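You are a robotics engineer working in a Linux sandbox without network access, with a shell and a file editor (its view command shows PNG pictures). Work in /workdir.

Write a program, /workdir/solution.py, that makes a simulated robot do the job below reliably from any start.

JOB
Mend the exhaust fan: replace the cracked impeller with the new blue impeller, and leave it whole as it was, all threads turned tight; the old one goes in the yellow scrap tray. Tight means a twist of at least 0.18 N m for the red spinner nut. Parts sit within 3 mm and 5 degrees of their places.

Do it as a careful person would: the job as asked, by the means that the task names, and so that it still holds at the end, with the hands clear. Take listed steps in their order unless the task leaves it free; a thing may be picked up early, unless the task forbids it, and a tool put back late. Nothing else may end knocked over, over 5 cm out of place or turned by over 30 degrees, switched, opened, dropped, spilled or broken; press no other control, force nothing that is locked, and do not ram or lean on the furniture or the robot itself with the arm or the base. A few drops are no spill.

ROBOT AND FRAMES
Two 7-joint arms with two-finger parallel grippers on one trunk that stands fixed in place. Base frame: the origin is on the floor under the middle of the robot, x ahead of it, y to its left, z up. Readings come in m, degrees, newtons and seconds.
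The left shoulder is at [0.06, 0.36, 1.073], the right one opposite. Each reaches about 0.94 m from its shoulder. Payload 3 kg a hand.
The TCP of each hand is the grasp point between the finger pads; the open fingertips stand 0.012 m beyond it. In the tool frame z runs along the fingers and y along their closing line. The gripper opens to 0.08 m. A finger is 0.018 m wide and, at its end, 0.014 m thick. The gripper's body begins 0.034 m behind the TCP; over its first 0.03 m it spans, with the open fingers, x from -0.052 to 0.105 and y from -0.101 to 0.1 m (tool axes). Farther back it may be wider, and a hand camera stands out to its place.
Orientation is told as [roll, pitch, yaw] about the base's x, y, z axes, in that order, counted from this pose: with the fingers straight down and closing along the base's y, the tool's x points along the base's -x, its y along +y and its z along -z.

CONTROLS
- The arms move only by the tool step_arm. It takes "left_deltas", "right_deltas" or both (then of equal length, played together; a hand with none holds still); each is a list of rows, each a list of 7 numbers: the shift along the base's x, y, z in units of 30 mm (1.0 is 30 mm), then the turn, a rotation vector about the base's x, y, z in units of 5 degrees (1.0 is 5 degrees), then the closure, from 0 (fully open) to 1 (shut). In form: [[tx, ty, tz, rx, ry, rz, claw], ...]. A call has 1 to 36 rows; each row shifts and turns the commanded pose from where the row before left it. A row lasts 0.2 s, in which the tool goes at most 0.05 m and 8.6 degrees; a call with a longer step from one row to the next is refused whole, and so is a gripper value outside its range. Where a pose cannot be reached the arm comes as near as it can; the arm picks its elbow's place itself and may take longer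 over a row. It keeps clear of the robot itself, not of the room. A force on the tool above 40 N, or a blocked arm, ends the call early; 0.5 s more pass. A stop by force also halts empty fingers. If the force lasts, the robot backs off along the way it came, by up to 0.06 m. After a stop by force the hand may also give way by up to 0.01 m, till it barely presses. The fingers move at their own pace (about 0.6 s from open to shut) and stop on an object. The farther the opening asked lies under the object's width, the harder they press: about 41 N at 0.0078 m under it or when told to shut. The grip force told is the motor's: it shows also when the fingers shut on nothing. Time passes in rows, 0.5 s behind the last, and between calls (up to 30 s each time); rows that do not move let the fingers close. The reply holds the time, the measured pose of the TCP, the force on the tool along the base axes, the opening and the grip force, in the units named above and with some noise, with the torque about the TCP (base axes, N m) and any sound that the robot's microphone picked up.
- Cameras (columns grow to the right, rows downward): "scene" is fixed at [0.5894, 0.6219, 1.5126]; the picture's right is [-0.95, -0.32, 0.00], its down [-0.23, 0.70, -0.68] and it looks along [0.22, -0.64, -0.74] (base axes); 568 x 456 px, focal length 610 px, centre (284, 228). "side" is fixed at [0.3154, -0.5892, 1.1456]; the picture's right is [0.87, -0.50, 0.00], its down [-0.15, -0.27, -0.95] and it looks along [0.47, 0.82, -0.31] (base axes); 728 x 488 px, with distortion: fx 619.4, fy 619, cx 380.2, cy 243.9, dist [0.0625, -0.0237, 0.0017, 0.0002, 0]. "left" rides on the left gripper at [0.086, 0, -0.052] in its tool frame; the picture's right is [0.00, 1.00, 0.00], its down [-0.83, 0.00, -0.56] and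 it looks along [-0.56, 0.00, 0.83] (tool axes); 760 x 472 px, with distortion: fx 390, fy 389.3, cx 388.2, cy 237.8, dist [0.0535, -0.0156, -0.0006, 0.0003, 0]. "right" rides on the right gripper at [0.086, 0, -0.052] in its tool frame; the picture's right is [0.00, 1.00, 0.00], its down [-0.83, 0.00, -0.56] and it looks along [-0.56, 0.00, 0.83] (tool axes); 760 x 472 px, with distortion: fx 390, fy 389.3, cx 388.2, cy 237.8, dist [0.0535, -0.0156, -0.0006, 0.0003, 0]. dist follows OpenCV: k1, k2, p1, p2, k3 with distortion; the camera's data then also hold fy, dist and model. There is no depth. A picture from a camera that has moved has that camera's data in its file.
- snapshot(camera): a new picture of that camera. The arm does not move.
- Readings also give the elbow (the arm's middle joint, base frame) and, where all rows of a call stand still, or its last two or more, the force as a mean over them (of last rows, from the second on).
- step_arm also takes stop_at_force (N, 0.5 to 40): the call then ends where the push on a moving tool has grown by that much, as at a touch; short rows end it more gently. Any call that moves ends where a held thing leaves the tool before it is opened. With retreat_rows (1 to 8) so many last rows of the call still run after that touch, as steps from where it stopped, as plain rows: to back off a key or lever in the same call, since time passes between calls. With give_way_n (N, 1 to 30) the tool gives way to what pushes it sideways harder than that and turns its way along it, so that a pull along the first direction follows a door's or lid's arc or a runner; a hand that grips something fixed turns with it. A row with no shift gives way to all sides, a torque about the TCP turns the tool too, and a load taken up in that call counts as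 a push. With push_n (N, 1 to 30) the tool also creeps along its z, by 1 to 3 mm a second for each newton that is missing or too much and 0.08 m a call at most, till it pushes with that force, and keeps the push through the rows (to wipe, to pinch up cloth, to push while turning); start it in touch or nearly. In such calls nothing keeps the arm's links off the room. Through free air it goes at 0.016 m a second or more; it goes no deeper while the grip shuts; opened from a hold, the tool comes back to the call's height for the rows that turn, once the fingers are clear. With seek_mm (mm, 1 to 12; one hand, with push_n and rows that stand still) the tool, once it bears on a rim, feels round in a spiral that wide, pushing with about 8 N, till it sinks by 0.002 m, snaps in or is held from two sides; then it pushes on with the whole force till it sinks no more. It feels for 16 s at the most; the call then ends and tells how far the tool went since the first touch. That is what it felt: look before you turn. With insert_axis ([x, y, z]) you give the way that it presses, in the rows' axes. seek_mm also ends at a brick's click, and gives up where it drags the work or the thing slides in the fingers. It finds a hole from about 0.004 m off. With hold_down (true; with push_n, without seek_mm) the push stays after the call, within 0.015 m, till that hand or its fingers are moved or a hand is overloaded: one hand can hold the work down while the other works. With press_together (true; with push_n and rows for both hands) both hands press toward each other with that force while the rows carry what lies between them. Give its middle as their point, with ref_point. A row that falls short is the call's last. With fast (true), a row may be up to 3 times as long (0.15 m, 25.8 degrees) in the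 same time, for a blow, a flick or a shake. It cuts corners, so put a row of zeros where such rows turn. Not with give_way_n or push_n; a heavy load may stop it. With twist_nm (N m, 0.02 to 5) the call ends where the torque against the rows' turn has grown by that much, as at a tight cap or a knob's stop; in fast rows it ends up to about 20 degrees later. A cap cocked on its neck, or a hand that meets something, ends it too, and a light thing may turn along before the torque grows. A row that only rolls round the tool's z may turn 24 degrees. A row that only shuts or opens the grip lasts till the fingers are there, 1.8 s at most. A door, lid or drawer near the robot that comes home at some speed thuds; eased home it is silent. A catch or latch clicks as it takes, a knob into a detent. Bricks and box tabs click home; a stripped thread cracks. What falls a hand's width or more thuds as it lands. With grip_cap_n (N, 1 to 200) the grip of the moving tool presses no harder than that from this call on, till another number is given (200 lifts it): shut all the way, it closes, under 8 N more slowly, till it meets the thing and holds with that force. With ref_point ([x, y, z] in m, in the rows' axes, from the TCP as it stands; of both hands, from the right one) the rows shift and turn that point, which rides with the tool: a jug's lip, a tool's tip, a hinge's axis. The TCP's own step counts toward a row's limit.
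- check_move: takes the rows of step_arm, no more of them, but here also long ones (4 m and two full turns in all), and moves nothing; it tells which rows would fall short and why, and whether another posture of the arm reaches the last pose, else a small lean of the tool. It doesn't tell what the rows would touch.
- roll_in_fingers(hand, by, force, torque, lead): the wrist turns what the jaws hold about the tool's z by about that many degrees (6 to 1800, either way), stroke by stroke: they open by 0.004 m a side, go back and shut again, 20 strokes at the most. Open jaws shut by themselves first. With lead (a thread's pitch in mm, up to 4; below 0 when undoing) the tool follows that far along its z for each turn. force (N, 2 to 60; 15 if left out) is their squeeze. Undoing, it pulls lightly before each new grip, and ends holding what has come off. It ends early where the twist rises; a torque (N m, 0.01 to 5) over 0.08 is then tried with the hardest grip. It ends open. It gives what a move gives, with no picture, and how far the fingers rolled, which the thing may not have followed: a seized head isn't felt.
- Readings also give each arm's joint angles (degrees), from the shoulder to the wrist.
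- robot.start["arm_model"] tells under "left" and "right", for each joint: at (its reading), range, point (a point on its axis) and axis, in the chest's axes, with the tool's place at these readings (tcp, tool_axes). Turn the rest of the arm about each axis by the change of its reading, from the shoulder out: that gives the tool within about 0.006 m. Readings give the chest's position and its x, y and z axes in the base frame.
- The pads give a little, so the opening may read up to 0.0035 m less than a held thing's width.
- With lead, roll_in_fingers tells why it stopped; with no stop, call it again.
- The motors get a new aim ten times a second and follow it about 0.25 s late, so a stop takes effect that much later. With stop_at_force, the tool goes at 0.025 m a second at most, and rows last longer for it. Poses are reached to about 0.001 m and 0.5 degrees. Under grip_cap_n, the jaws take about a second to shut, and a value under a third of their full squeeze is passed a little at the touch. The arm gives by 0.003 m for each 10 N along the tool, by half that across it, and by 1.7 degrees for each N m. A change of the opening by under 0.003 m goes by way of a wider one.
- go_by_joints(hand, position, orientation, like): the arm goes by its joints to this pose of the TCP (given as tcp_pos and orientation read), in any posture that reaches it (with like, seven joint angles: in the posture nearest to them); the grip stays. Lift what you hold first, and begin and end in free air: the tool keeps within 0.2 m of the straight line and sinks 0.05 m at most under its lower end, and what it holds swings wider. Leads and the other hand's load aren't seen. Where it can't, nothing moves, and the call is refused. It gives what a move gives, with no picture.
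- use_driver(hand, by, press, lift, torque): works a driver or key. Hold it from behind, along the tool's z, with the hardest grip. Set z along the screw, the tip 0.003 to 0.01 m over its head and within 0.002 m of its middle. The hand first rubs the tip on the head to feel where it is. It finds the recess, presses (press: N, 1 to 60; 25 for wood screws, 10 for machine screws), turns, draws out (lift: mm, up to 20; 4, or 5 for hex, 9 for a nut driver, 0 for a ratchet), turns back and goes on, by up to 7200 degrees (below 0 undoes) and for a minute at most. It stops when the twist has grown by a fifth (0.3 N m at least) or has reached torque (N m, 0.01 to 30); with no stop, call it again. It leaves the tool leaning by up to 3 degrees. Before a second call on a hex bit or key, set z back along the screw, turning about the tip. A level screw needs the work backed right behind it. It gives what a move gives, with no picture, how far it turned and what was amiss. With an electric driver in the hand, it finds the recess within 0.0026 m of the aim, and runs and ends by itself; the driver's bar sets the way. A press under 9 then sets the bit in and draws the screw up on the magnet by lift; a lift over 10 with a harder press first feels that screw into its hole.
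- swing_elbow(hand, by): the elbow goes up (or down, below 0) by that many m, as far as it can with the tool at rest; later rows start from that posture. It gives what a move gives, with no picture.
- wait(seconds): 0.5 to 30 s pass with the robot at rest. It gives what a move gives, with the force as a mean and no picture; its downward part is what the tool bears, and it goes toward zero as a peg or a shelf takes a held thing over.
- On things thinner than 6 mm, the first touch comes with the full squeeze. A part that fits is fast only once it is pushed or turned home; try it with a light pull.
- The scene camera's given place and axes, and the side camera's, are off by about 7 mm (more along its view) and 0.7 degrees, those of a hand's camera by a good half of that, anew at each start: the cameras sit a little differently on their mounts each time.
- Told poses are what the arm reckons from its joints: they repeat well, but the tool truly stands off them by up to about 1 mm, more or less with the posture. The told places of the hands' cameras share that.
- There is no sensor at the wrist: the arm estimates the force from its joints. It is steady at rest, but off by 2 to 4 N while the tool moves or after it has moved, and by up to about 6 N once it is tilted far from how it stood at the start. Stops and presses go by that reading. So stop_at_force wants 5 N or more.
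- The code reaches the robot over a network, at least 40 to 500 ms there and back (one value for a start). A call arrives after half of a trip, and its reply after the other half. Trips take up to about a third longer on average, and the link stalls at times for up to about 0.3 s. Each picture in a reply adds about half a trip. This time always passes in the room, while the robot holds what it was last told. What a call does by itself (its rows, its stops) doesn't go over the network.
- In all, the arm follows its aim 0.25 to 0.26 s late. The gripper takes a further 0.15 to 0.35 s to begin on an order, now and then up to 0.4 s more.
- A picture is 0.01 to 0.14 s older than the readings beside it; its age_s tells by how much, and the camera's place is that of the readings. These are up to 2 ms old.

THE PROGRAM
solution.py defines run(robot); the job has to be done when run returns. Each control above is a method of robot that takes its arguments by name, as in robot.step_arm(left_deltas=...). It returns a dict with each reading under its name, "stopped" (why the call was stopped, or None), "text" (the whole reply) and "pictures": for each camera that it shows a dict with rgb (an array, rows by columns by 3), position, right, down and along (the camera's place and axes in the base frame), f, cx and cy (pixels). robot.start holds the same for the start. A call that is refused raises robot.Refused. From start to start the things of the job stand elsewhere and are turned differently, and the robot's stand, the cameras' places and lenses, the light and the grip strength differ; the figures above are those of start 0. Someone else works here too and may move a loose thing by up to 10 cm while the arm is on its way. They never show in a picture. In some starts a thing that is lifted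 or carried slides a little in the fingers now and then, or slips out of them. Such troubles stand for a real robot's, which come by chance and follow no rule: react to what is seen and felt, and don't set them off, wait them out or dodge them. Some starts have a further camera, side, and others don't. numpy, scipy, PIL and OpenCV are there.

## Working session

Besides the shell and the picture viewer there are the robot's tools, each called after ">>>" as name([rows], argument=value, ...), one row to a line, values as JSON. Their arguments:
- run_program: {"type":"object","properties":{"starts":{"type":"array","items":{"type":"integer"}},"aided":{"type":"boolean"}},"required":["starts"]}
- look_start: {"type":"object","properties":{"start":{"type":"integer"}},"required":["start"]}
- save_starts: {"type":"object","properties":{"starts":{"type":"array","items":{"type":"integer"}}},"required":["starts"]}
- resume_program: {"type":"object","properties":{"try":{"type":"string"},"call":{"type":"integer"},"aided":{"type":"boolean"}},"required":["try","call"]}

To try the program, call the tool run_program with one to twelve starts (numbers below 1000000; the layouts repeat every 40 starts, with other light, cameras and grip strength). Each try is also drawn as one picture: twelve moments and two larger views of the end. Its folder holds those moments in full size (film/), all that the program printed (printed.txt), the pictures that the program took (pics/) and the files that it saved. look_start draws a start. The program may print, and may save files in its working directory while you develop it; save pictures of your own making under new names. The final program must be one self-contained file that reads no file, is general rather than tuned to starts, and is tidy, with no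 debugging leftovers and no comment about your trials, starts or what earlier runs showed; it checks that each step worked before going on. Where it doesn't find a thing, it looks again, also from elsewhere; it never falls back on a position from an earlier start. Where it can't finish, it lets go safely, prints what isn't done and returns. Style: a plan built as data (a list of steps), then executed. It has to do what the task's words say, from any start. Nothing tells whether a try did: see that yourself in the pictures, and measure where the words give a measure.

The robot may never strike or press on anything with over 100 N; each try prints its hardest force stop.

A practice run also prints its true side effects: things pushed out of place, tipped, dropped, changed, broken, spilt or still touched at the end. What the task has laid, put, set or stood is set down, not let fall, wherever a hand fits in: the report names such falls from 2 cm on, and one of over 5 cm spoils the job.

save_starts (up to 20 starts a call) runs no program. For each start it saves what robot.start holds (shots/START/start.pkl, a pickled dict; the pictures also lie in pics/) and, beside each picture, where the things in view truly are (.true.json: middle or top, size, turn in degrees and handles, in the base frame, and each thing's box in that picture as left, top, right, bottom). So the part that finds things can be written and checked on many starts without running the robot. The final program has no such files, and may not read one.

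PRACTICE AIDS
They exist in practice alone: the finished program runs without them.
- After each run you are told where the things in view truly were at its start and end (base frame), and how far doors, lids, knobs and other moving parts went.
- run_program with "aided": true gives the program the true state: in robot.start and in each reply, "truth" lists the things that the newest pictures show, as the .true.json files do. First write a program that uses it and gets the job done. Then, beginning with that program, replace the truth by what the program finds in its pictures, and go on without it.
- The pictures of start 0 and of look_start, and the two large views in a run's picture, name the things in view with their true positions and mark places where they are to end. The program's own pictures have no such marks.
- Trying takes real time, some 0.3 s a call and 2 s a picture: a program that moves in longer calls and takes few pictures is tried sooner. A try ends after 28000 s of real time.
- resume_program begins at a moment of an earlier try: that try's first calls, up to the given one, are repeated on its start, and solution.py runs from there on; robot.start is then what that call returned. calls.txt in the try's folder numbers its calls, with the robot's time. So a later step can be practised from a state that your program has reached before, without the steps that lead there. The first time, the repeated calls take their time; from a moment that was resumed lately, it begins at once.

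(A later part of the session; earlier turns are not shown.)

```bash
    def take_grille(self, foot, yaw, look_again=True):
        """Grips the grille by its knob in a way that serves both on the fan and on the bench."""
        feet = [foot, self.face.pos - GRILLE_DEPTH * UP, self.refuges[GRILLE]]
        for turns in ((0,), (-90, 90)):
            headings = [[wrap(yaw, 90) + turn for turn in turns], [yaw_of(self.face)], [0.0]]
            carry = self.plan_carry(GRILLE, feet, [self.left], headings, range(0, 33, 4))
            if carry:
                self.reach_around(GRILLE, carry, foot, look_again)
                self.left.clasp(GRILLE)
                return
        raise Trouble("no hand gets at the grille")

    def held_grille(self):
        arm = self.left
        expected = Pose(arm.pos - (arm.over_foot - GRILLE_DEPTH) * UP, turn_z(arm.heading))
        return measure_held_grille(arm.look(), expected)

    def park_grille(self):
        arm, parking = self.left, self.refuges[GRILLE]
        if arm.play(arm.line(0.016 * UP), stop_at_force=30):
            arm.held = None
            raise Trouble("the grille does not come off")
        self.set_down(arm, parking, 0, self.carry_height(arm))
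        found = self.see(GRILLE, arm.look(), parking, 0.02)
        if not found or tilt_of(found) > 3:
            raise Trouble("the grille does not lie on the bench")
        self.places[GRILLE] = self.refuges[GRILLE] = found.pos

    def take_grille_off(self):
        if self.seat:
            found = self.locate(GRILLE, arm=self.left)
            self.take_grille(found.pos, yaw_of(found))
        else:
            self.take_grille(self.on_axis(self.left, self.height(-GRILLE_DEPTH)), yaw_of(self.face), False)
            self.seat = self.held_grille() or Pose(self.on_axis(self.left, self.height(0)), self.face.axes)
            dev("seat", self.seat.pos - FAN, yaw_of(self.seat), tilt_of(self.seat))
        self.park_grille()

    def grille_is_home(self, found):
        face = found.pos + GRILLE_DEPTH * UP
        return (np.abs(face - self.axis[self.left]).max() < 0.0025 and tilt_of(found) < 1.5
                and abs(wrap(yaw_of(found) - yaw_of(self.face), 90)) < 2)

    def put_grille_on(self):
        arm = self.left
        found = self.locate(GRILLE, arm=arm)
        if self.grille_is_home(found):
            return
        self.take_grille(found.pos, yaw_of(found))
        if tilt_of(found) > 2.5:
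            self.park_grille()
            self.take_grille(self.places[GRILLE], 0)
        over = self.seat.pos + (arm.over_foot - GRILLE_DEPTH + 0.03) * UP
        near_fan = apart(found.pos, over) < 0.02
        arm.travel(over, yaw_of(self.seat), arm.lean, over[2] if near_fan else self.carry_height(arm), step=0.03)
        held = self.held_grille()
        if not held or tilt_of(held) > 2.5:
            raise Trouble("the grille hangs askew in the fingers")
        home = arm.pos + self.seat.pos - held.pos
        dev("held", held.pos - arm.pos, yaw_of(held), tilt_of(held))
        arm.go(home + 0.016 * UP, arm.heading + wrap(yaw_of(self.seat) - yaw_of(held), 90), within=0.0006)
        self.places[GRILLE] = self.face.pos - GRILLE_DEPTH * UP
        arm.lower_to(home[2] - 0.006, 15)
        dev("pressed", arm.pos - home, extra(self.reading))
        if arm.pos[2] > home[2] + 0.002:
            arm.play(arm.pause(3), push_n=20, seek_mm=4, insert_axis=[0, 0, -1])
            dev("seek", arm.pos - home, extra(self.reading))
        arm.open_to(KNOB_WIDTH + 0.016)
        arm.go(arm.pos + HOVER * UP)
        found = self.locate(GRILLE, arm=arm)
        if not self.grille_is_home(found):
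            raise Trouble("the grille does not sit on the fan")

    # The spinner nut.

    def stroke_range(self):
        """The headings between which the wrist turns the nut; undoing goes from the first to the second."""
        middle = self.nut_arm.outward(self.face.pos) - 20 * self.nut_arm.side
        return middle - STROKE / 2, middle + STROKE / 2

    def nut_grip(self):
        """The TCP's place for turning the seated nut."""
        return self.on_axis(self.nut_arm, self.height(HUB_TOP) + OVER_HUB + TIP)

    def feel_nut(self, centre):
        """Grips the nut along two lines at right angles: its middle, with the fingers ajar around it."""
        arm, start = self.nut_arm, self.nut_arm.heading
        for heading in (start, start - 90):
            arm.go(centre, heading, 0, within=0.0008)
            arm.clasp(NUT)
            line = level(heading + 90)
            centre = centre + line * (line @ (arm.pos - centre))
            arm.open_to(NUT_AJAR)
        return centre

    def nut_lifts(self, rows):
        """Plays rows that end with the nut gripped, pulls lightly and tells whether it comes along."""
        arm, before = self.nut_arm, self.nut_arm.pos[2]
        if arm.play(rows + arm.line(0.0046 * UP, 0.005) + arm.pause(1)):
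            raise Trouble(f"the wrist was stopped at the nut: {self.reading['stopped']}")
        arm.check_grip(NUT)
        dev2("pull", arm.pos[2] - before, arm.read("wrist_force"), arm.read("finger_force"))
        return arm.pos[2] - before > 0.0027

    def unscrew_nut(self):
        arm = self.nut_arm
        carry = Carry(arm, 0, [arm.outward(self.face.pos) + 45], OVER_HUB + TIP)
        self.reach_around(NUT, carry, self.on_axis(arm, self.height(HUB_TOP)), False)
        self.axis[arm] = at_height(self.feel_nut(self.nut_grip()), self.height(0))
        dev("axis", self.axis[arm] - FAN)
        arm.go(self.nut_grip(), self.stroke_range()[0], 0, within=0.0008)
        rows = []
        for strokes in range(1, 21):
            if self.nut_lifts(rows + arm.jaws(0) + arm.spin(STROKE)):
                self.thread, self.nut_state = max(self.thread, strokes * STROKE), "off"
                arm.held, arm.over_foot = NUT, NUT.grip + TIP
                dev("strokes", strokes)
                return
            follow = STROKE / 360 * NUT_PITCH * (strokes > 2)
            rows = arm.line((follow - 0.0046) * UP, 0.005) + arm.jaws(NUT_AJAR) + arm.spin(-STROKE)
        raise Trouble("the nut does not come off")

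    def park_nut(self):
        """Sets the nut on the corner of the housing's flange that is nearest its arm."""
        arm = self.nut_arm
        corners = placed(self.face, np.array([[x, y, FLANGE] for x in (-FLANGE_CORNER, FLANGE_CORNER)
                                              for y in (-FLANGE_CORNER, FLANGE_CORNER)]))
        corner = self.refuges[NUT] = min(corners, key=lambda c: apart(c, arm.shoulder))
        if arm.held:
            self.set_down(arm, corner, arm.outward(corner) + 45, self.carry_height(arm) - 0.004)
        else:
            self.move(NUT, self.locate(NUT).pos, corner)
            self.approach(arm, corner + (NUT.grip + TIP + HOVER) * UP, arm.outward(corner) + 45, 0)
        found = self.see(NUT, arm.look(), corner, 0.012)
        dev("nut parked", found and found.pos, truth_of(NUT))
        if not found:
            raise Trouble("the nut does not stand on the flange")
        self.blocks["nut"] = Block(at_height(corner - NUT_WIDTH / 2, 0),
                                   corner + [NUT_WIDTH / 2, NUT_WIDTH / 2, NUT_HEIGHT])

    def start_nut(self):
        """Takes the nut from the flange, feels it onto the shaft and turns it into the thread."""
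        arm, corner = self.nut_arm, self.refuges[NUT]
        outward = arm.outward(self.face.pos)
        self.blocks.pop("nut", None)
        if np.linalg.norm(self.places[NUT] - corner) > 0.006:
            self.park_nut()
            self.blocks.pop("nut")
        self.places[NUT] = self.face.pos
        self.reach_around(NUT, Carry(arm, 0, [outward + 45], NUT.grip + TIP), corner)
        arm.clasp(NUT)
        arm.open_to(NUT_AJAR)
        arm.go(arm.pos, outward - 45, 0, within=0.0008)
        arm.clasp(NUT)
        on_tip = self.on_axis(arm, self.height(SHAFT_TOP) + arm.over_foot)
        arm.travel(on_tip + 0.012 * UP, outward + 60, 0, on_tip[2] + 0.014, step=0.02, within=0.0006)
        arm.play(arm.pause(3), push_n=8, seek_mm=4)
        dev("seek", arm.pos - on_tip, extra(self.reading))
        if apart(arm.pos, on_tip) > 0.0025:
            raise Trouble("the nut did not find the shaft")
        self.nut_state, self.places[NUT] = "started", self.on_axis(arm, self.height(SHAFT_TOP))
        arm.play(arm.spin(-150, 8), push_n=5, twist_nm=0.25)
        dev("first", arm.pos - on_tip, self.reading["stopped"])
        arm.open_to(NUT_AJAR)
        arm.go(self.nut_grip() + 0.001 * UP, within=0.0008)

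    def turn_nut(self, angle, step, twist):
        """One tightening stroke: how far the wrist went, and whether the twist rose by `twist`."""
        arm = self.nut_arm
        start = min(self.stroke_range()[1], arm.heading + angle + 6)
        arm.play(arm.jaws(NUT_AJAR) + arm.spin(start - arm.heading) + arm.spin(-6, 3) + arm.jaws(0))
        arm.check_grip(NUT)
        start = arm.heading
        stopped = arm.play(arm.spin(-angle, step), twist_nm=twist)
        dev2("turn", start - arm.heading, arm.pos - self.nut_grip(), arm.read("wrist_force"), (stopped or "")[30:60], extra(self.reading)[1:])
        if stopped and "torque" not in stopped:
            raise Trouble(f"the wrist was stopped at the nut: {stopped}")
        return start - arm.heading, bool(stopped)

    def screw_nut_on(self):
        arm = self.nut_arm
        if self.nut_state == "started":
            self.unscrew_nut()
            self.park_nut()
        self.start_nut()
        turned, rises = 150.0, 0
        while rises < 3:
            if turned > self.thread + 5 * STROKE:
                raise Trouble("the nut does not get tight")
            if rises:
                angle, rose = self.turn_nut(42, 6, CHECK_NM)
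            else:
                angle, rose = self.turn_nut(STROKE - 6, 23.5, CHECK_NM + 0.02)
            turned, rises = turned + angle, rises + 1 if rose else 0
        dev("turned", turned, self.thread)
        if turned < self.thread - 2 * STROKE:
            raise Trouble("the nut binds before it is down")
        self.nut_state = "tight"
        arm.open_to(NUT_AJAR)
        arm.go(arm.pos + HOVER * UP)
        print(f"The nut held against a twist of {CHECK_NM:.2f} N m.")

    # The impellers.

    def impeller_seat(self, arm=None):
        return at_height(self.axis[arm] if arm else self.face.pos, self.height(HUB_TOP) - HUB_HEIGHT)

    def scrap_old_impeller(self):
        tray = self.refuges[OLD_IMPELLER] = self.locate(TRAY, first_side=-1).pos
        loose = OLD_IMPELLER in self.places and self.search(OLD_IMPELLER, [self.places[OLD_IMPELLER], tray])
        on_shaft = not loose or np.linalg.norm(loose.pos - self.impeller_seat()) < 0.008
        carry = self.plan_carry(OLD_IMPELLER, [self.impeller_seat() if on_shaft else loose.pos, tray])
        if not carry:
            raise Trouble("no hand gets the cracked impeller to the tray")
        arm, heading = carry.arm, carry.headings[1]
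        self.reach_around(OLD_IMPELLER, carry, self.impeller_seat(arm) if on_shaft else loose.pos, not on_shaft)
        arm.clasp(OLD_IMPELLER)
        if arm.play(arm.line(0.044 * UP, 0.005), stop_at_force=20):
            arm.held = None
            raise Trouble("the cracked impeller does not come free")
        height = self.carry_height(arm, self.places[OLD_IMPELLER])
        arm.travel(at_height(tray, height), heading, carry.lean, height, step=0.03)
        found = self.see(TRAY, arm.look(), tray, 0.11)
        dev("tray again", found and found.pos, truth_of(TRAY))
        if not found or apart(found.pos, tray) > 0.012:
            tray = self.refuges[OLD_IMPELLER] = self.locate(TRAY, first_side=-1, arm=arm).pos
            _, heading = self.best_heading(arm, tray + arm.over_foot * UP, carry.lean) or (0, heading)
            arm.go(arm.pos, lean=carry.lean)
        self.set_down(arm, tray, heading, height)
        found = self.see(TRAY, arm.look(), tray, 0.11) or self.locate(TRAY, first_side=-1)
        dev("tray after", found and found.pos, truth_of(TRAY))
        if np.abs((tray - found.pos) @ found.axes).max() > 0.022:
            raise Trouble("the cracked impeller is not in the tray")

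    def fit_new_impeller(self):
        foot = self.locate(NEW_IMPELLER).pos
        seat, table = self.impeller_seat(), self.height(TABLE)
        if np.linalg.norm(foot - seat) < 0.005:
            return
        carry = abs(foot[2] - table) < 0.001 and self.plan_carry(NEW_IMPELLER, [foot, seat])
        if not carry:
            beside = at_height(seat + [-0.03, 0.165 * np.sign(foot[1] - seat[1]), 0], table)
            self.move(NEW_IMPELLER, foot, self.refuges.setdefault(NEW_IMPELLER, beside))
            foot = self.locate(NEW_IMPELLER).pos
            carry = self.plan_carry(NEW_IMPELLER, [foot, seat])
            if not carry:
                raise Trouble("no hand gets the new impeller to the shaft")
        arm, self.refuges[NEW_IMPELLER] = carry.arm, foot
        self.reach_around(NEW_IMPELLER, carry, foot)
        arm.clasp(NEW_IMPELLER)
        home = self.impeller_seat(arm) + arm.over_foot * UP
        over = at_height(home, self.height(SHAFT_TOP) + 0.014 + arm.over_foot)
        for spiral in (5, 9):
            arm.travel(over, carry.headings[1], carry.lean, self.carry_height(arm), step=0.03, within=0.0008)
            arm.play(arm.pause(3), push_n=8, seek_mm=spiral, insert_axis=[0, 0, -1])
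            dev("seek", arm.pos - home, extra(self.reading))
            if arm.pos[2] < home[2] + 0.012:
                break
        else:
            raise Trouble("the new impeller does not go down the shaft")
        self.places[NEW_IMPELLER] = seat
        arm.open_to(HUB_WIDTH + 0.016)
        arm.go(arm.pos + HOVER * UP)
        found = self.see(NEW_IMPELLER, arm.look(), seat, 0.01)
        dev("fitted", found and found.pos, truth_of(NEW_IMPELLER))
        if found and abs(found.pos[2] - seat[2]) > 0.003:
            raise Trouble("the new impeller is not down on its seat")

    def clear_hands(self):
        for arm in self.arms:
            self.retire(arm)

E
cat > src/90_run.py <<'E'

Step = namedtuple("Step", "name action tries")
PLAN = [
    Step("find the fan", Job.find_fan, 2),
    Step("line the hand cameras up on the grille", Job.calibrate_cameras, 3),
    Step("find a free place for the grille", Job.find_parking, 2),
    Step("take the grille off", Job.take_grille_off, 5),
    Step("unscrew the spinner nut", Job.unscrew_nut, 3),
    Step("set the nut aside", Job.park_nut, 5),
    Step("put the cracked impeller in the scrap tray", Job.scrap_old_impeller, 5),
    Step("fit the new impeller", Job.fit_new_impeller, 5),
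    Step("screw the nut on and tighten it", Job.screw_nut_on, 5),
    Step("put the grille on", Job.put_grille_on, 5),
    Step("clear the hands", Job.clear_hands, 2),
]


def carry_out(job, step):
    """Tries a step till it has worked; tells whether it did."""
    for _ in range(step.tries):
        dev("==", step.name, job.reading["t"])
        try:
            step.action(job)
            return True
        except (Trouble, job.robot.Refused) as trouble:
            print(f"Could not {step.name}: {trouble}.")
            dev("!!", trouble, job.left.pos, job.right.pos, extra(job.reading)); debug_pictures(job)
            job.let_go()
    return False


def run(robot):
    job = Job(robot)
    for index, step in enumerate(PLAN):
        if not carry_out(job, step):
            with suppress(Trouble, robot.Refused):
                job.clear_hands()
            print("Not done:", "; ".join(left.name for left in PLAN[index:]))
            return
    print("The fan is mended.")
E
python - <<'E'
s=open('/workdir/src/10_head.py').read().replace("from functools","from contextlib import suppress\nfrom functools"); open('/workdir/src/10_head.py','w').write(s)
s=open('/workdir/src/50_arm.py').read().replace("        self.held = None\n\n    def read","        self.held = None        # the part in the fingers\n        self.over_foot = 0.0    # how high the TCP is over that part's foot\n\n    def read"); open('/workdir/src/50_arm.py','w').write(s)
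s=open('/workdir/dev/aid.py').read()
a=s.index('def inhand'); b=s.index('_init = ')
s=s[:a]+'''def truth_of(part):
    for n, t in TRUE.items():
        if part.name.split()[-1] in n and part.name.split()[0] in n and "centre" in t:
            c = hub_axis(n) if "impeller" in n else np.array(t["centre"])
            return "true " + fmt(at_height(c, t["foot_top_z"][0])) + f" {t['yaw']:.0f} {t['tilt']}"
    return ""
def debug_pictures(job):
    job.snapshot("scene")
    dev("   ", *(truth_of(p) for p in (GRILLE, NUT, OLD_IMPELLER, NEW_IMPELLER, TRAY)))
'''+s[b:]
s=s.replace('''def extra(r): return [x for x in r["text"].split("\\n") if not x.startswith(("left", "right", "chest", "t:"))]''','''def extra(r): return [x.replace("; the commanded pose is now the measured one", "").replace("stopped in row", "").replace("tool went since the first touch", "")[:90] for x in r["text"].split("\\n") if not x.startswith(("left", "right", "chest", "t:"))]''')
open('/workdir/dev/aid.py','w').write(s)
E
sh dev/build.sh; python -m pyflakes solution.py 2>&1 | head
```

```text
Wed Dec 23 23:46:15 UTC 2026
python3.13: No module named pyflakes
```

```bash
cd /workdir; ls; wc -l src/*.py dev/*.py solution.py; cat src/10_head.py src/20_view.py
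```

```text
dev
m_left_a.png
m_scene_a.png
m_side.png
mont.py
pics
runs
shots
solution.py
src
start0
tab.py
z1.png
    49 src/10_head.py
    72 src/20_view.py
   111 src/30_grille.py
   137 src/40_things.py
   164 src/50_arm.py
   207 src/60_job.py
   373 src/70_steps.py
    40 src/90_run.py
    43 dev/aid.py
    45 dev/base.py
    34 dev/cam.py
    17 dev/data.py
    16 dev/e1.py
    22 dev/e2.py
    20 dev/e3.py
    18 dev/e4.py
    12 dev/m.py
  1196 solution.py
  2576 total
"""Mends the exhaust fan: grille off, spinner nut off, old impeller into the scrap tray,
new impeller onto the shaft, nut tight, grille on.  Lengths are in m, angles in degrees."""
from collections import namedtuple
from contextlib import suppress
from functools import lru_cache

import cv2
import numpy as np
from scipy.ndimage import map_coordinates
from scipy.optimize import least_squares
from scipy.spatial.transform import Rotation

UP = np.array([0.0, 0.0, 1.0])

GRILLE_HALF, GRILLE_DEPTH, KNOB_WIDTH = 0.075, 0.0325, 0.042
GRILLE_BARS = ((0.030, 0.034), (0.041, 0.045), (0.052, 0.056), (0.062, GRILLE_HALF))
NUT_WIDTH, NUT_HEIGHT, NUT_MIDDLE, NUT_PITCH = 0.026, 0.019, 0.0068, 0.001
HUB_WIDTH, HUB_HEIGHT, BORE_RADIUS = 0.0315, 0.032, 0.0033
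TRAY_HALF, TRAY_HEIGHT, TRAY_FLOOR = 0.065, 0.025, 0.004
FLANGE_CORNER = 0.052
TIGHT_NM = 0.18

# Levels of the fan, counted from the face of its grille.
SHAFT_TOP, FLANGE, HUB_TOP, TABLE = -0.0185, -0.0255, -0.0265, -0.0925


class Trouble(Exception):
    """A step did not work out; it may be tried again."""


def turn_z(angle):
    return Rotation.from_euler("z", angle, degrees=True).as_matrix()


def wrap(angle, period=360.0):
    return (angle + period / 2) % period - period / 2


def level(heading):
    return turn_z(heading)[:, 0]


def at_height(point, z):
    return np.array([point[0], point[1], z])


def apart(a, b):
    return float(np.hypot(a[0] - b[0], a[1] - b[1]))


# ---------------------------------------------------------------------------- pictures

class View:
    """A picture and its camera; `mount` corrects the told camera pose (shift, turn; camera axes)."""

    def __init__(self, picture, mount=np.zeros(6)):
        self.picture = picture
        self.rgb = picture["rgb"]
        u, _, vt = np.linalg.svd(np.array([picture[k] for k in ("right", "down", "along")], float))
        self.eye = np.asarray(picture["position"], float) + mount[:3] @ (u @ vt)
        self.axes = Rotation.from_rotvec(mount[3:]).as_matrix() @ u @ vt
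        self.lens = np.array([[picture["f"], 0, picture["cx"]],
                              [0, picture.get("fy", picture["f"]), picture["cy"]], [0, 0, 1]], float)
        self.dist = np.array(picture.get("dist", np.zeros(5)), float)

    def pixels(self, points):
        """Where points of the room fall in the picture; far outside it for those not ahead."""
        q = (np.asarray(points, float) - self.eye) @ self.axes.T
        depth = np.maximum(q[..., 2], 1e-6)
        x, y = np.clip(q[..., 0] / depth, -1.5, 1.5), np.clip(q[..., 1] / depth, -1.5, 1.5)
        k1, k2, p1, p2, k3 = self.dist
        r2 = x * x + y * y
        swell = 1 + r2 * (k1 + r2 * (k2 + r2 * k3))
        bent = np.stack([x * swell + 2 * p1 * x * y + p2 * (r2 + 2 * x * x),
                         y * swell + p1 * (r2 + 2 * y * y) + 2 * p2 * x * y], -1)
        return bent * np.diag(self.lens)[:2] + self.lens[:2, 2]

    def inside(self, pixels, margin=2):
        rows, columns = self.rgb.shape[:2]
        return np.all((pixels >= margin) & (pixels <= np.array([columns, rows]) - 1 - margin), axis=-1)

    def rays(self, pixels):
        flat = cv2.undistortPoints(np.array(pixels, float).reshape(-1, 1, 2), self.lens, self.dist)[:, 0]
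        return np.c_[flat, np.ones(len(flat))] @ self.axes

    def along_ray(self, point, z):
        """The place at height `z` that shows where `point` does."""
        return self.eye + (point - self.eye) * (z - self.eye[2]) / (point[2] - self.eye[2])

    def plan(self, centre, half, cell):
        """The level plane through `centre` seen from above: colours, what is in view, the cells' places."""
        steps = np.arange(-round(half / cell), round(half / cell) + 1) * cell
        places = np.stack(np.meshgrid(steps, steps, [0.0], indexing="ij"), -1)[:, :, 0] + centre
        pixels = self.pixels(places).astype(np.float32)
        colours = cv2.remap(self.rgb, pixels[..., 0], pixels[..., 1], cv2.INTER_LINEAR,
                            borderMode=cv2.BORDER_REPLICATE)
        return colours.astype(np.float32), self.inside(pixels), places


def blur(image, sigma):
    return cv2.GaussianBlur(image.astype(np.float32), (0, 0), sigma)


Pose = namedtuple("Pose", "pos axes")


def yaw_of(pose):
    return float(np.degrees(np.arctan2(pose.axes[1, 0], pose.axes[0, 0])))


def tilt_of(pose):
    return float(np.degrees(np.arccos(min(1.0, pose.axes[2, 2]))))


def placed(pose, points):
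    return points @ pose.axes.T + pose.pos


def nudged(pose, change):
    return Pose(pose.pos + change[:3], Rotation.from_rotvec(change[3:]).as_matrix() @ pose.axes)
```

```bash
cd /workdir; cat src/30_grille.py src/40_things.py
```

```text
def stripes(image, cell):
    """The detail of an image at the louvres' scale, with its contrast evened out."""
    band = blur(image, 0.001 / cell) - blur(image, 0.004 / cell)
    return band / np.sqrt(blur(band ** 2, 0.008 / cell) + 0.002 * image.max() ** 2 + 1e-9)


@lru_cache(maxsize=None)
def louvre_pattern(yaw, cell):
    """The stripes of the grille's face seen from above, as a matched filter."""
    fine, cells = 4, 2 * round(GRILLE_HALF / cell) + 1
    steps = (np.arange(cells * fine) - (cells * fine - 1) / 2) * cell / fine
    ring = np.abs(np.stack(np.meshgrid(steps, steps, indexing="ij"), -1) @ turn_z(yaw)[:2, :2]).max(-1)
    solid = ring < GRILLE_BARS[0][1]
    for inner, outer in GRILLE_BARS:
        solid |= (ring > inner) & (ring < outer)
    pattern = stripes(cv2.resize(solid.astype(np.float32), (cells, cells), interpolation=cv2.INTER_AREA), cell)
    return pattern / np.sum(pattern ** 2)


def spot_grille(view, near, half, rise, cell=0.0015):
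    """The best match of the louvres within `half` of a place and `rise` of its height: score and pose."""
    best = (0.0, None)
    step = max(0.003, 0.03 * (view.eye[2] - near[2]))
    for lift in np.arange(-round(rise / step), round(rise / step) + 1) * step:
        colours, seen, places = view.plan(near + lift * UP, half + GRILLE_HALF, cell)
        image = stripes(colours.mean(-1), cell) * seen
        for yaw in range(-45, 45, 5):
            match = cv2.filter2D(image, -1, louvre_pattern(yaw, cell), borderType=cv2.BORDER_CONSTANT)
            peak = np.unravel_index(match.argmax(), match.shape)
            if match[peak] > best[0]:
                best = (float(match[peak]), Pose(places[peak], turn_z(yaw)))
    return best


def louvre_edges():
    """Points on the edges of the grille's face, each with the direction from solid to open."""
    points, normals = [], []
    for side in (turn_z(a) for a in (0, 90, 180, 270)):
        for bar in GRILLE_BARS:
            for radius, sign in zip(bar, (-1, 1)):
                for along in np.arange(0.007, radius - 0.004, 0.004):
                    points += [side @ [radius, along, 0], side @ [radius, -along, 0]]
                    normals += [side[:, 0] * sign] * 2
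    return np.array(points), np.array(normals)


def fit_grille(view, pose):
    """Fits the face's edges to the picture, starting at `pose`: the share of them found, and the pose."""
    grey = blur(view.rgb.mean(-1), 0.7)
    points, normals = louvre_edges()
    share = 0.0
    for span in (0.004, 0.003, 0.002, 0.0012, 0.0012):
        offsets = np.linspace(-span, span, 33)
        lines = view.pixels(placed(pose, points[:, None] + normals[:, None] * offsets[:, None]))
        shown = view.inside(lines).all(1)
        drop = -np.gradient(map_coordinates(grey, [lines[..., 1], lines[..., 0]], order=1), offsets, axis=1)
        strongest = drop.max(1, keepdims=True)
        weights = np.maximum(drop - 0.75 * strongest, 0) + 1e-9
        where = weights @ offsets / weights.sum(1)
        found = shown & (strongest[:, 0] > 8000) & (np.abs(where) < 0.85 * span)
        if found.sum() < 60:
            return 0.0, pose
        marks = view.pixels(placed(pose, points + normals * where[:, None]))[found]
        rays, inner, across = view.rays(marks), points[found], normals[found]

        def misses(change):
            trial = nudged(pose, change)
            eye, ways = (view.eye - trial.pos) @ trial.axes, rays @ trial.axes
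            return 1000 * np.sum((eye - ways * eye[2] / ways[:, 2:] - inner) * across, 1)

        fit = least_squares(misses, np.zeros(6), loss="cauchy", f_scale=span * 200, x_scale=[1] * 3 + [15] * 3)
        pose = nudged(pose, fit.x)
        share = float(np.sum(np.abs(fit.fun) < 0.6) / shown.sum())
    return share, pose


def measure_grille(view, near, half, rise):
    """The pose of the grille's face near a place, or None."""
    _, guess = spot_grille(view, near, half, rise)
    if guess is None:
        return None
    share, pose = fit_grille(view, guess)
    return pose if share > 0.45 else None


def measure_held_grille(view, expected):
    """The pose of the face of a grille in the fingers, which may have slid down in them, or None."""
    fits = [fit_grille(view, Pose(expected.pos - slid * UP, expected.axes)) for slid in (0, 0.003, 0.006, 0.009)]
    share, pose = max(fits, key=lambda fit: fit[0])
    return pose if share > 0.4 else None


def calibrate(sightings, felt_height=None):
    """From views of the resting grille with its fitted poses: the camera's mount and the grille's pose."""
    corners = np.array([[x, y, 0] for x in (-0.05, 0.05) for y in (-0.05, 0.05)])
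    first = sightings[0][1]
    seen = [view.pixels(placed(Pose(pose.pos, pose.axes @ turn_z(90 * round((yaw_of(first) - yaw_of(pose)) / 90))),
                               corners)) for view, pose in sightings]

    def misses(x):
        face = placed(Pose(x[6:9], turn_z(x[9])), corners)
        errors = [View(view.picture, x[:6]).pixels(face) - marks for (view, _), marks in zip(sightings, seen)]
        off_felt = 0 if felt_height is None else x[8] - felt_height
        return np.r_[np.ravel(errors), x[:3] / 0.006, x[3:6] / 0.01, off_felt / 0.0001]

    fit = least_squares(misses, np.r_[np.zeros(6), first.pos, yaw_of(first)], x_scale=[1] * 3 + [5] * 3 + [1] * 3 + [500])
    if np.abs(fit.fun[:-7]).max() > 5:
        raise Trouble("the views of the grille do not agree")
    return fit.x[:6], Pose(fit.x[6:9], turn_z(wrap(fit.x[9], 90)))


def hue_mask(colours, low, high, saturation, value=30):
    """Where the hue lies between two angles and the colour is strong enough."""
    hue, strength, bright = cv2.split(cv2.cvtColor(colours.astype(np.float32), cv2.COLOR_RGB2HSV))
    return ((hue - low) % 360 < high - low) & (strength > saturation) & (bright > value)


def is_red(colours):
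    return hue_mask(colours, -20, 14, 0.45)


def is_blue(colours):
    return hue_mask(colours, 192, 240, 0.3)


def is_brown(colours):
    return hue_mask(colours, 14, 45, 0.35, 20)


def yellowness(colours):
    return (colours[..., :2].min(-1) - colours[..., 2]) / (colours.max(-1) + 10)


def is_wood(colours):
    return hue_mask(colours, 12, 48, 0.1, 60) & (yellowness(colours) < 0.36)


def find_nut(view, near, half):
    """The middle of the red nut within `half` of a place, by its outline's direction and width, or None."""
    red = is_red(blur(view.rgb, 0.8)).astype(np.uint8)
    red = cv2.morphologyEx(red, cv2.MORPH_OPEN, np.ones((5, 5), np.uint8))
    found = []
    for contour in cv2.findContours(red, cv2.RETR_EXTERNAL, cv2.CHAIN_APPROX_NONE)[0]:
        hull = cv2.convexHull(contour)
        if cv2.contourArea(hull) < 200 or cv2.contourArea(contour) < 0.7 * cv2.contourArea(hull):
            continue
        if not view.inside(hull[:, 0]).all():
            continue
        rays = view.rays(hull[:, 0])
        rays /= np.linalg.norm(rays, axis=1, keepdims=True)
        way = rays.mean(0) / np.linalg.norm(rays.mean(0))
        across = np.cross(way, view.axes[1]) if way[2] < -0.99 else np.cross(way, UP)
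        across /= np.linalg.norm(across)
        along = np.cross(way, across)
        outline = (rays @ np.c_[across, along]).astype(np.float32)
        moments = cv2.moments(outline * 1000)
        way = way + (across * moments["m10"] + along * moments["m01"]) / moments["m00"] / 1000
        width, length = np.ptp(outline, axis=0)
        middle = view.eye + way * NUT_WIDTH / width
        if 0.7 < length / width < 1.25 and apart(middle, near) < half and abs(middle[2] - near[2]) < 0.1:
            found.append(middle)
    return min(found, key=lambda middle: np.linalg.norm(middle - near), default=None)


@lru_cache(maxsize=None)
def ring_filters(inner, outer, cell):
    """A ring's mean as a filter, and the two filters that count the edges running along it."""
    steps = np.arange(-np.ceil(outer / cell) - 1, np.ceil(outer / cell) + 2) * cell
    x, y = np.meshgrid(steps, steps, indexing="ij")
    radius, angle = np.hypot(x, y), np.arctan2(y, x)
    ring = np.clip(np.minimum(radius - inner, outer - radius) / cell + 0.5, 0, 1)
    ring /= ring.sum()
    return [f.astype(np.float32) for f in (ring, ring * np.cos(2 * angle), ring * np.sin(2 * angle))]


def hub_scores(colours, cell):
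    """For each cell of a plan: how much it looks like the middle of a hub's top, rim and bore."""
    shade = np.log(blur(colours, 0.0004 / cell) + 12)
    dx, dy = np.gradient(shade, cell * 1000, axis=(0, 1))
    weight = 1 / (np.sum(dx * dx + dy * dy, -1) + 0.003)
    lengthwise, slanted = np.sum(dx * dx - dy * dy, -1) * weight, np.sum(2 * dx * dy, -1) * weight

    def circle(radius):
        _, cosine, sine = ring_filters(radius - 0.0004, radius + 0.0004, cell)
        return cv2.filter2D(lengthwise, -1, cosine) + cv2.filter2D(slanted, -1, sine)

    def mean(inner, outer):
        return cv2.filter2D(shade.mean(-1), -1, ring_filters(inner, outer, cell)[0])

    dark = np.clip((mean(0.005, 0.009) - mean(-1, BORE_RADIUS)) / 0.3, 0, 1)
    return 0.6 * circle(HUB_WIDTH / 2) + 0.2 * circle(BORE_RADIUS) + 0.2 * dark


def find_hub(view, near, half, heights, is_coloured):
    """The middle of an impeller's hub top within `half` of a place, at about one of the heights, or None."""
    def best_on(centre, half, cell):
        colours, seen, places = view.plan(centre, half + HUB_WIDTH, cell)
        share = cv2.filter2D(is_coloured(colours).astype(np.float32), -1, ring_filters(0.006, 0.03, cell)[0])
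        scores = hub_scores(colours, cell) * seen * (share > 0.25)
        scores *= np.linalg.norm((places - centre)[..., :2], axis=-1) <= half
        return scores.max(), tuple(places[np.unravel_index(scores.argmax(), scores.shape)])

    _, rough = max(best_on(at_height(near, z), half, 0.0007) for z in heights)
    score, top = max(best_on(view.along_ray(np.array(rough), rough[2] + lift), 0.004, 0.0004)
                     for lift in np.arange(-0.008, 0.0081, 0.002))
    return np.array(top) if score > 0.58 else None


def find_tray(view, near, half):
    """The pose of the yellow tray's rim on the level of `near`, or None."""
    cell = 0.002
    colours, seen, places = view.plan(near, half + 2 * TRAY_HALF, cell)
    yellow = np.clip(yellowness(colours) / 0.15 - 1.9, 0, 1) * seen
    steps = np.arange(-52, 53) * cell
    best = (0.4, None)
    for yaw in range(-45, 45, 5):
        ring = np.abs(np.stack(np.meshgrid(steps, steps, indexing="ij"), -1) @ turn_z(yaw)[:2, :2]).max(-1)
        inner, outer = (ring > TRAY_HALF - 0.01) & (ring <= TRAY_HALF), (ring > TRAY_HALF) & (ring < TRAY_HALF + 0.008)
        match = cv2.filter2D(yellow, -1, inner / inner.sum() - outer / outer.sum(), borderType=cv2.BORDER_CONSTANT)
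        peak = np.unravel_index(match.argmax(), match.shape)
        if match[peak] > best[0]:
            best = (float(match[peak]), Pose(places[peak], turn_z(yaw)))
    return best[1]


def find_bench(views, near, rise):
    """The level wooden top that a row of views shows around a place: its bare cells, and all cells' places."""
    def compare(z):
        plans = [view.plan(at_height(near, z), 0.36, 0.0015) for view in views]
        woods = [is_wood(blur(colours, 2)) & seen for colours, seen, _ in plans]
        greys = [colours.mean(-1) for colours, _, _ in plans]
        grains = [np.clip(blur(grey, 0.8) - blur(grey, 3), -3, 3) for grey in greys]
        score, top = 0.0, np.zeros_like(woods[0])
        for i in range(1, len(views)):
            wood = woods[i - 1] & woods[i]
            inner = cv2.erode(wood.astype(np.uint8), np.ones((7, 7), np.uint8))
            first, second = grains[i - 1] * inner, grains[i] * inner
            alike = blur(first * second, 7) / np.sqrt(blur(first ** 2, 7) * blur(second ** 2, 7) + 1e-4) * wood
            score += np.mean(alike ** 3)
            if alike.max() > 0.3:
                top |= (alike > 0.3) & (greys[i] > 0.62 * np.median(greys[i][alike > 0.3]))
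        return score, top, plans[0][2]

    z = max(near[2] + np.arange(-rise, rise, 0.008), key=lambda z: compare(z)[0])
    _, top, places = max((compare(z + lift) for lift in (-0.003, 0, 0.003)), key=lambda found: found[0])
    return cv2.medianBlur(top.astype(np.uint8), 15), places
```

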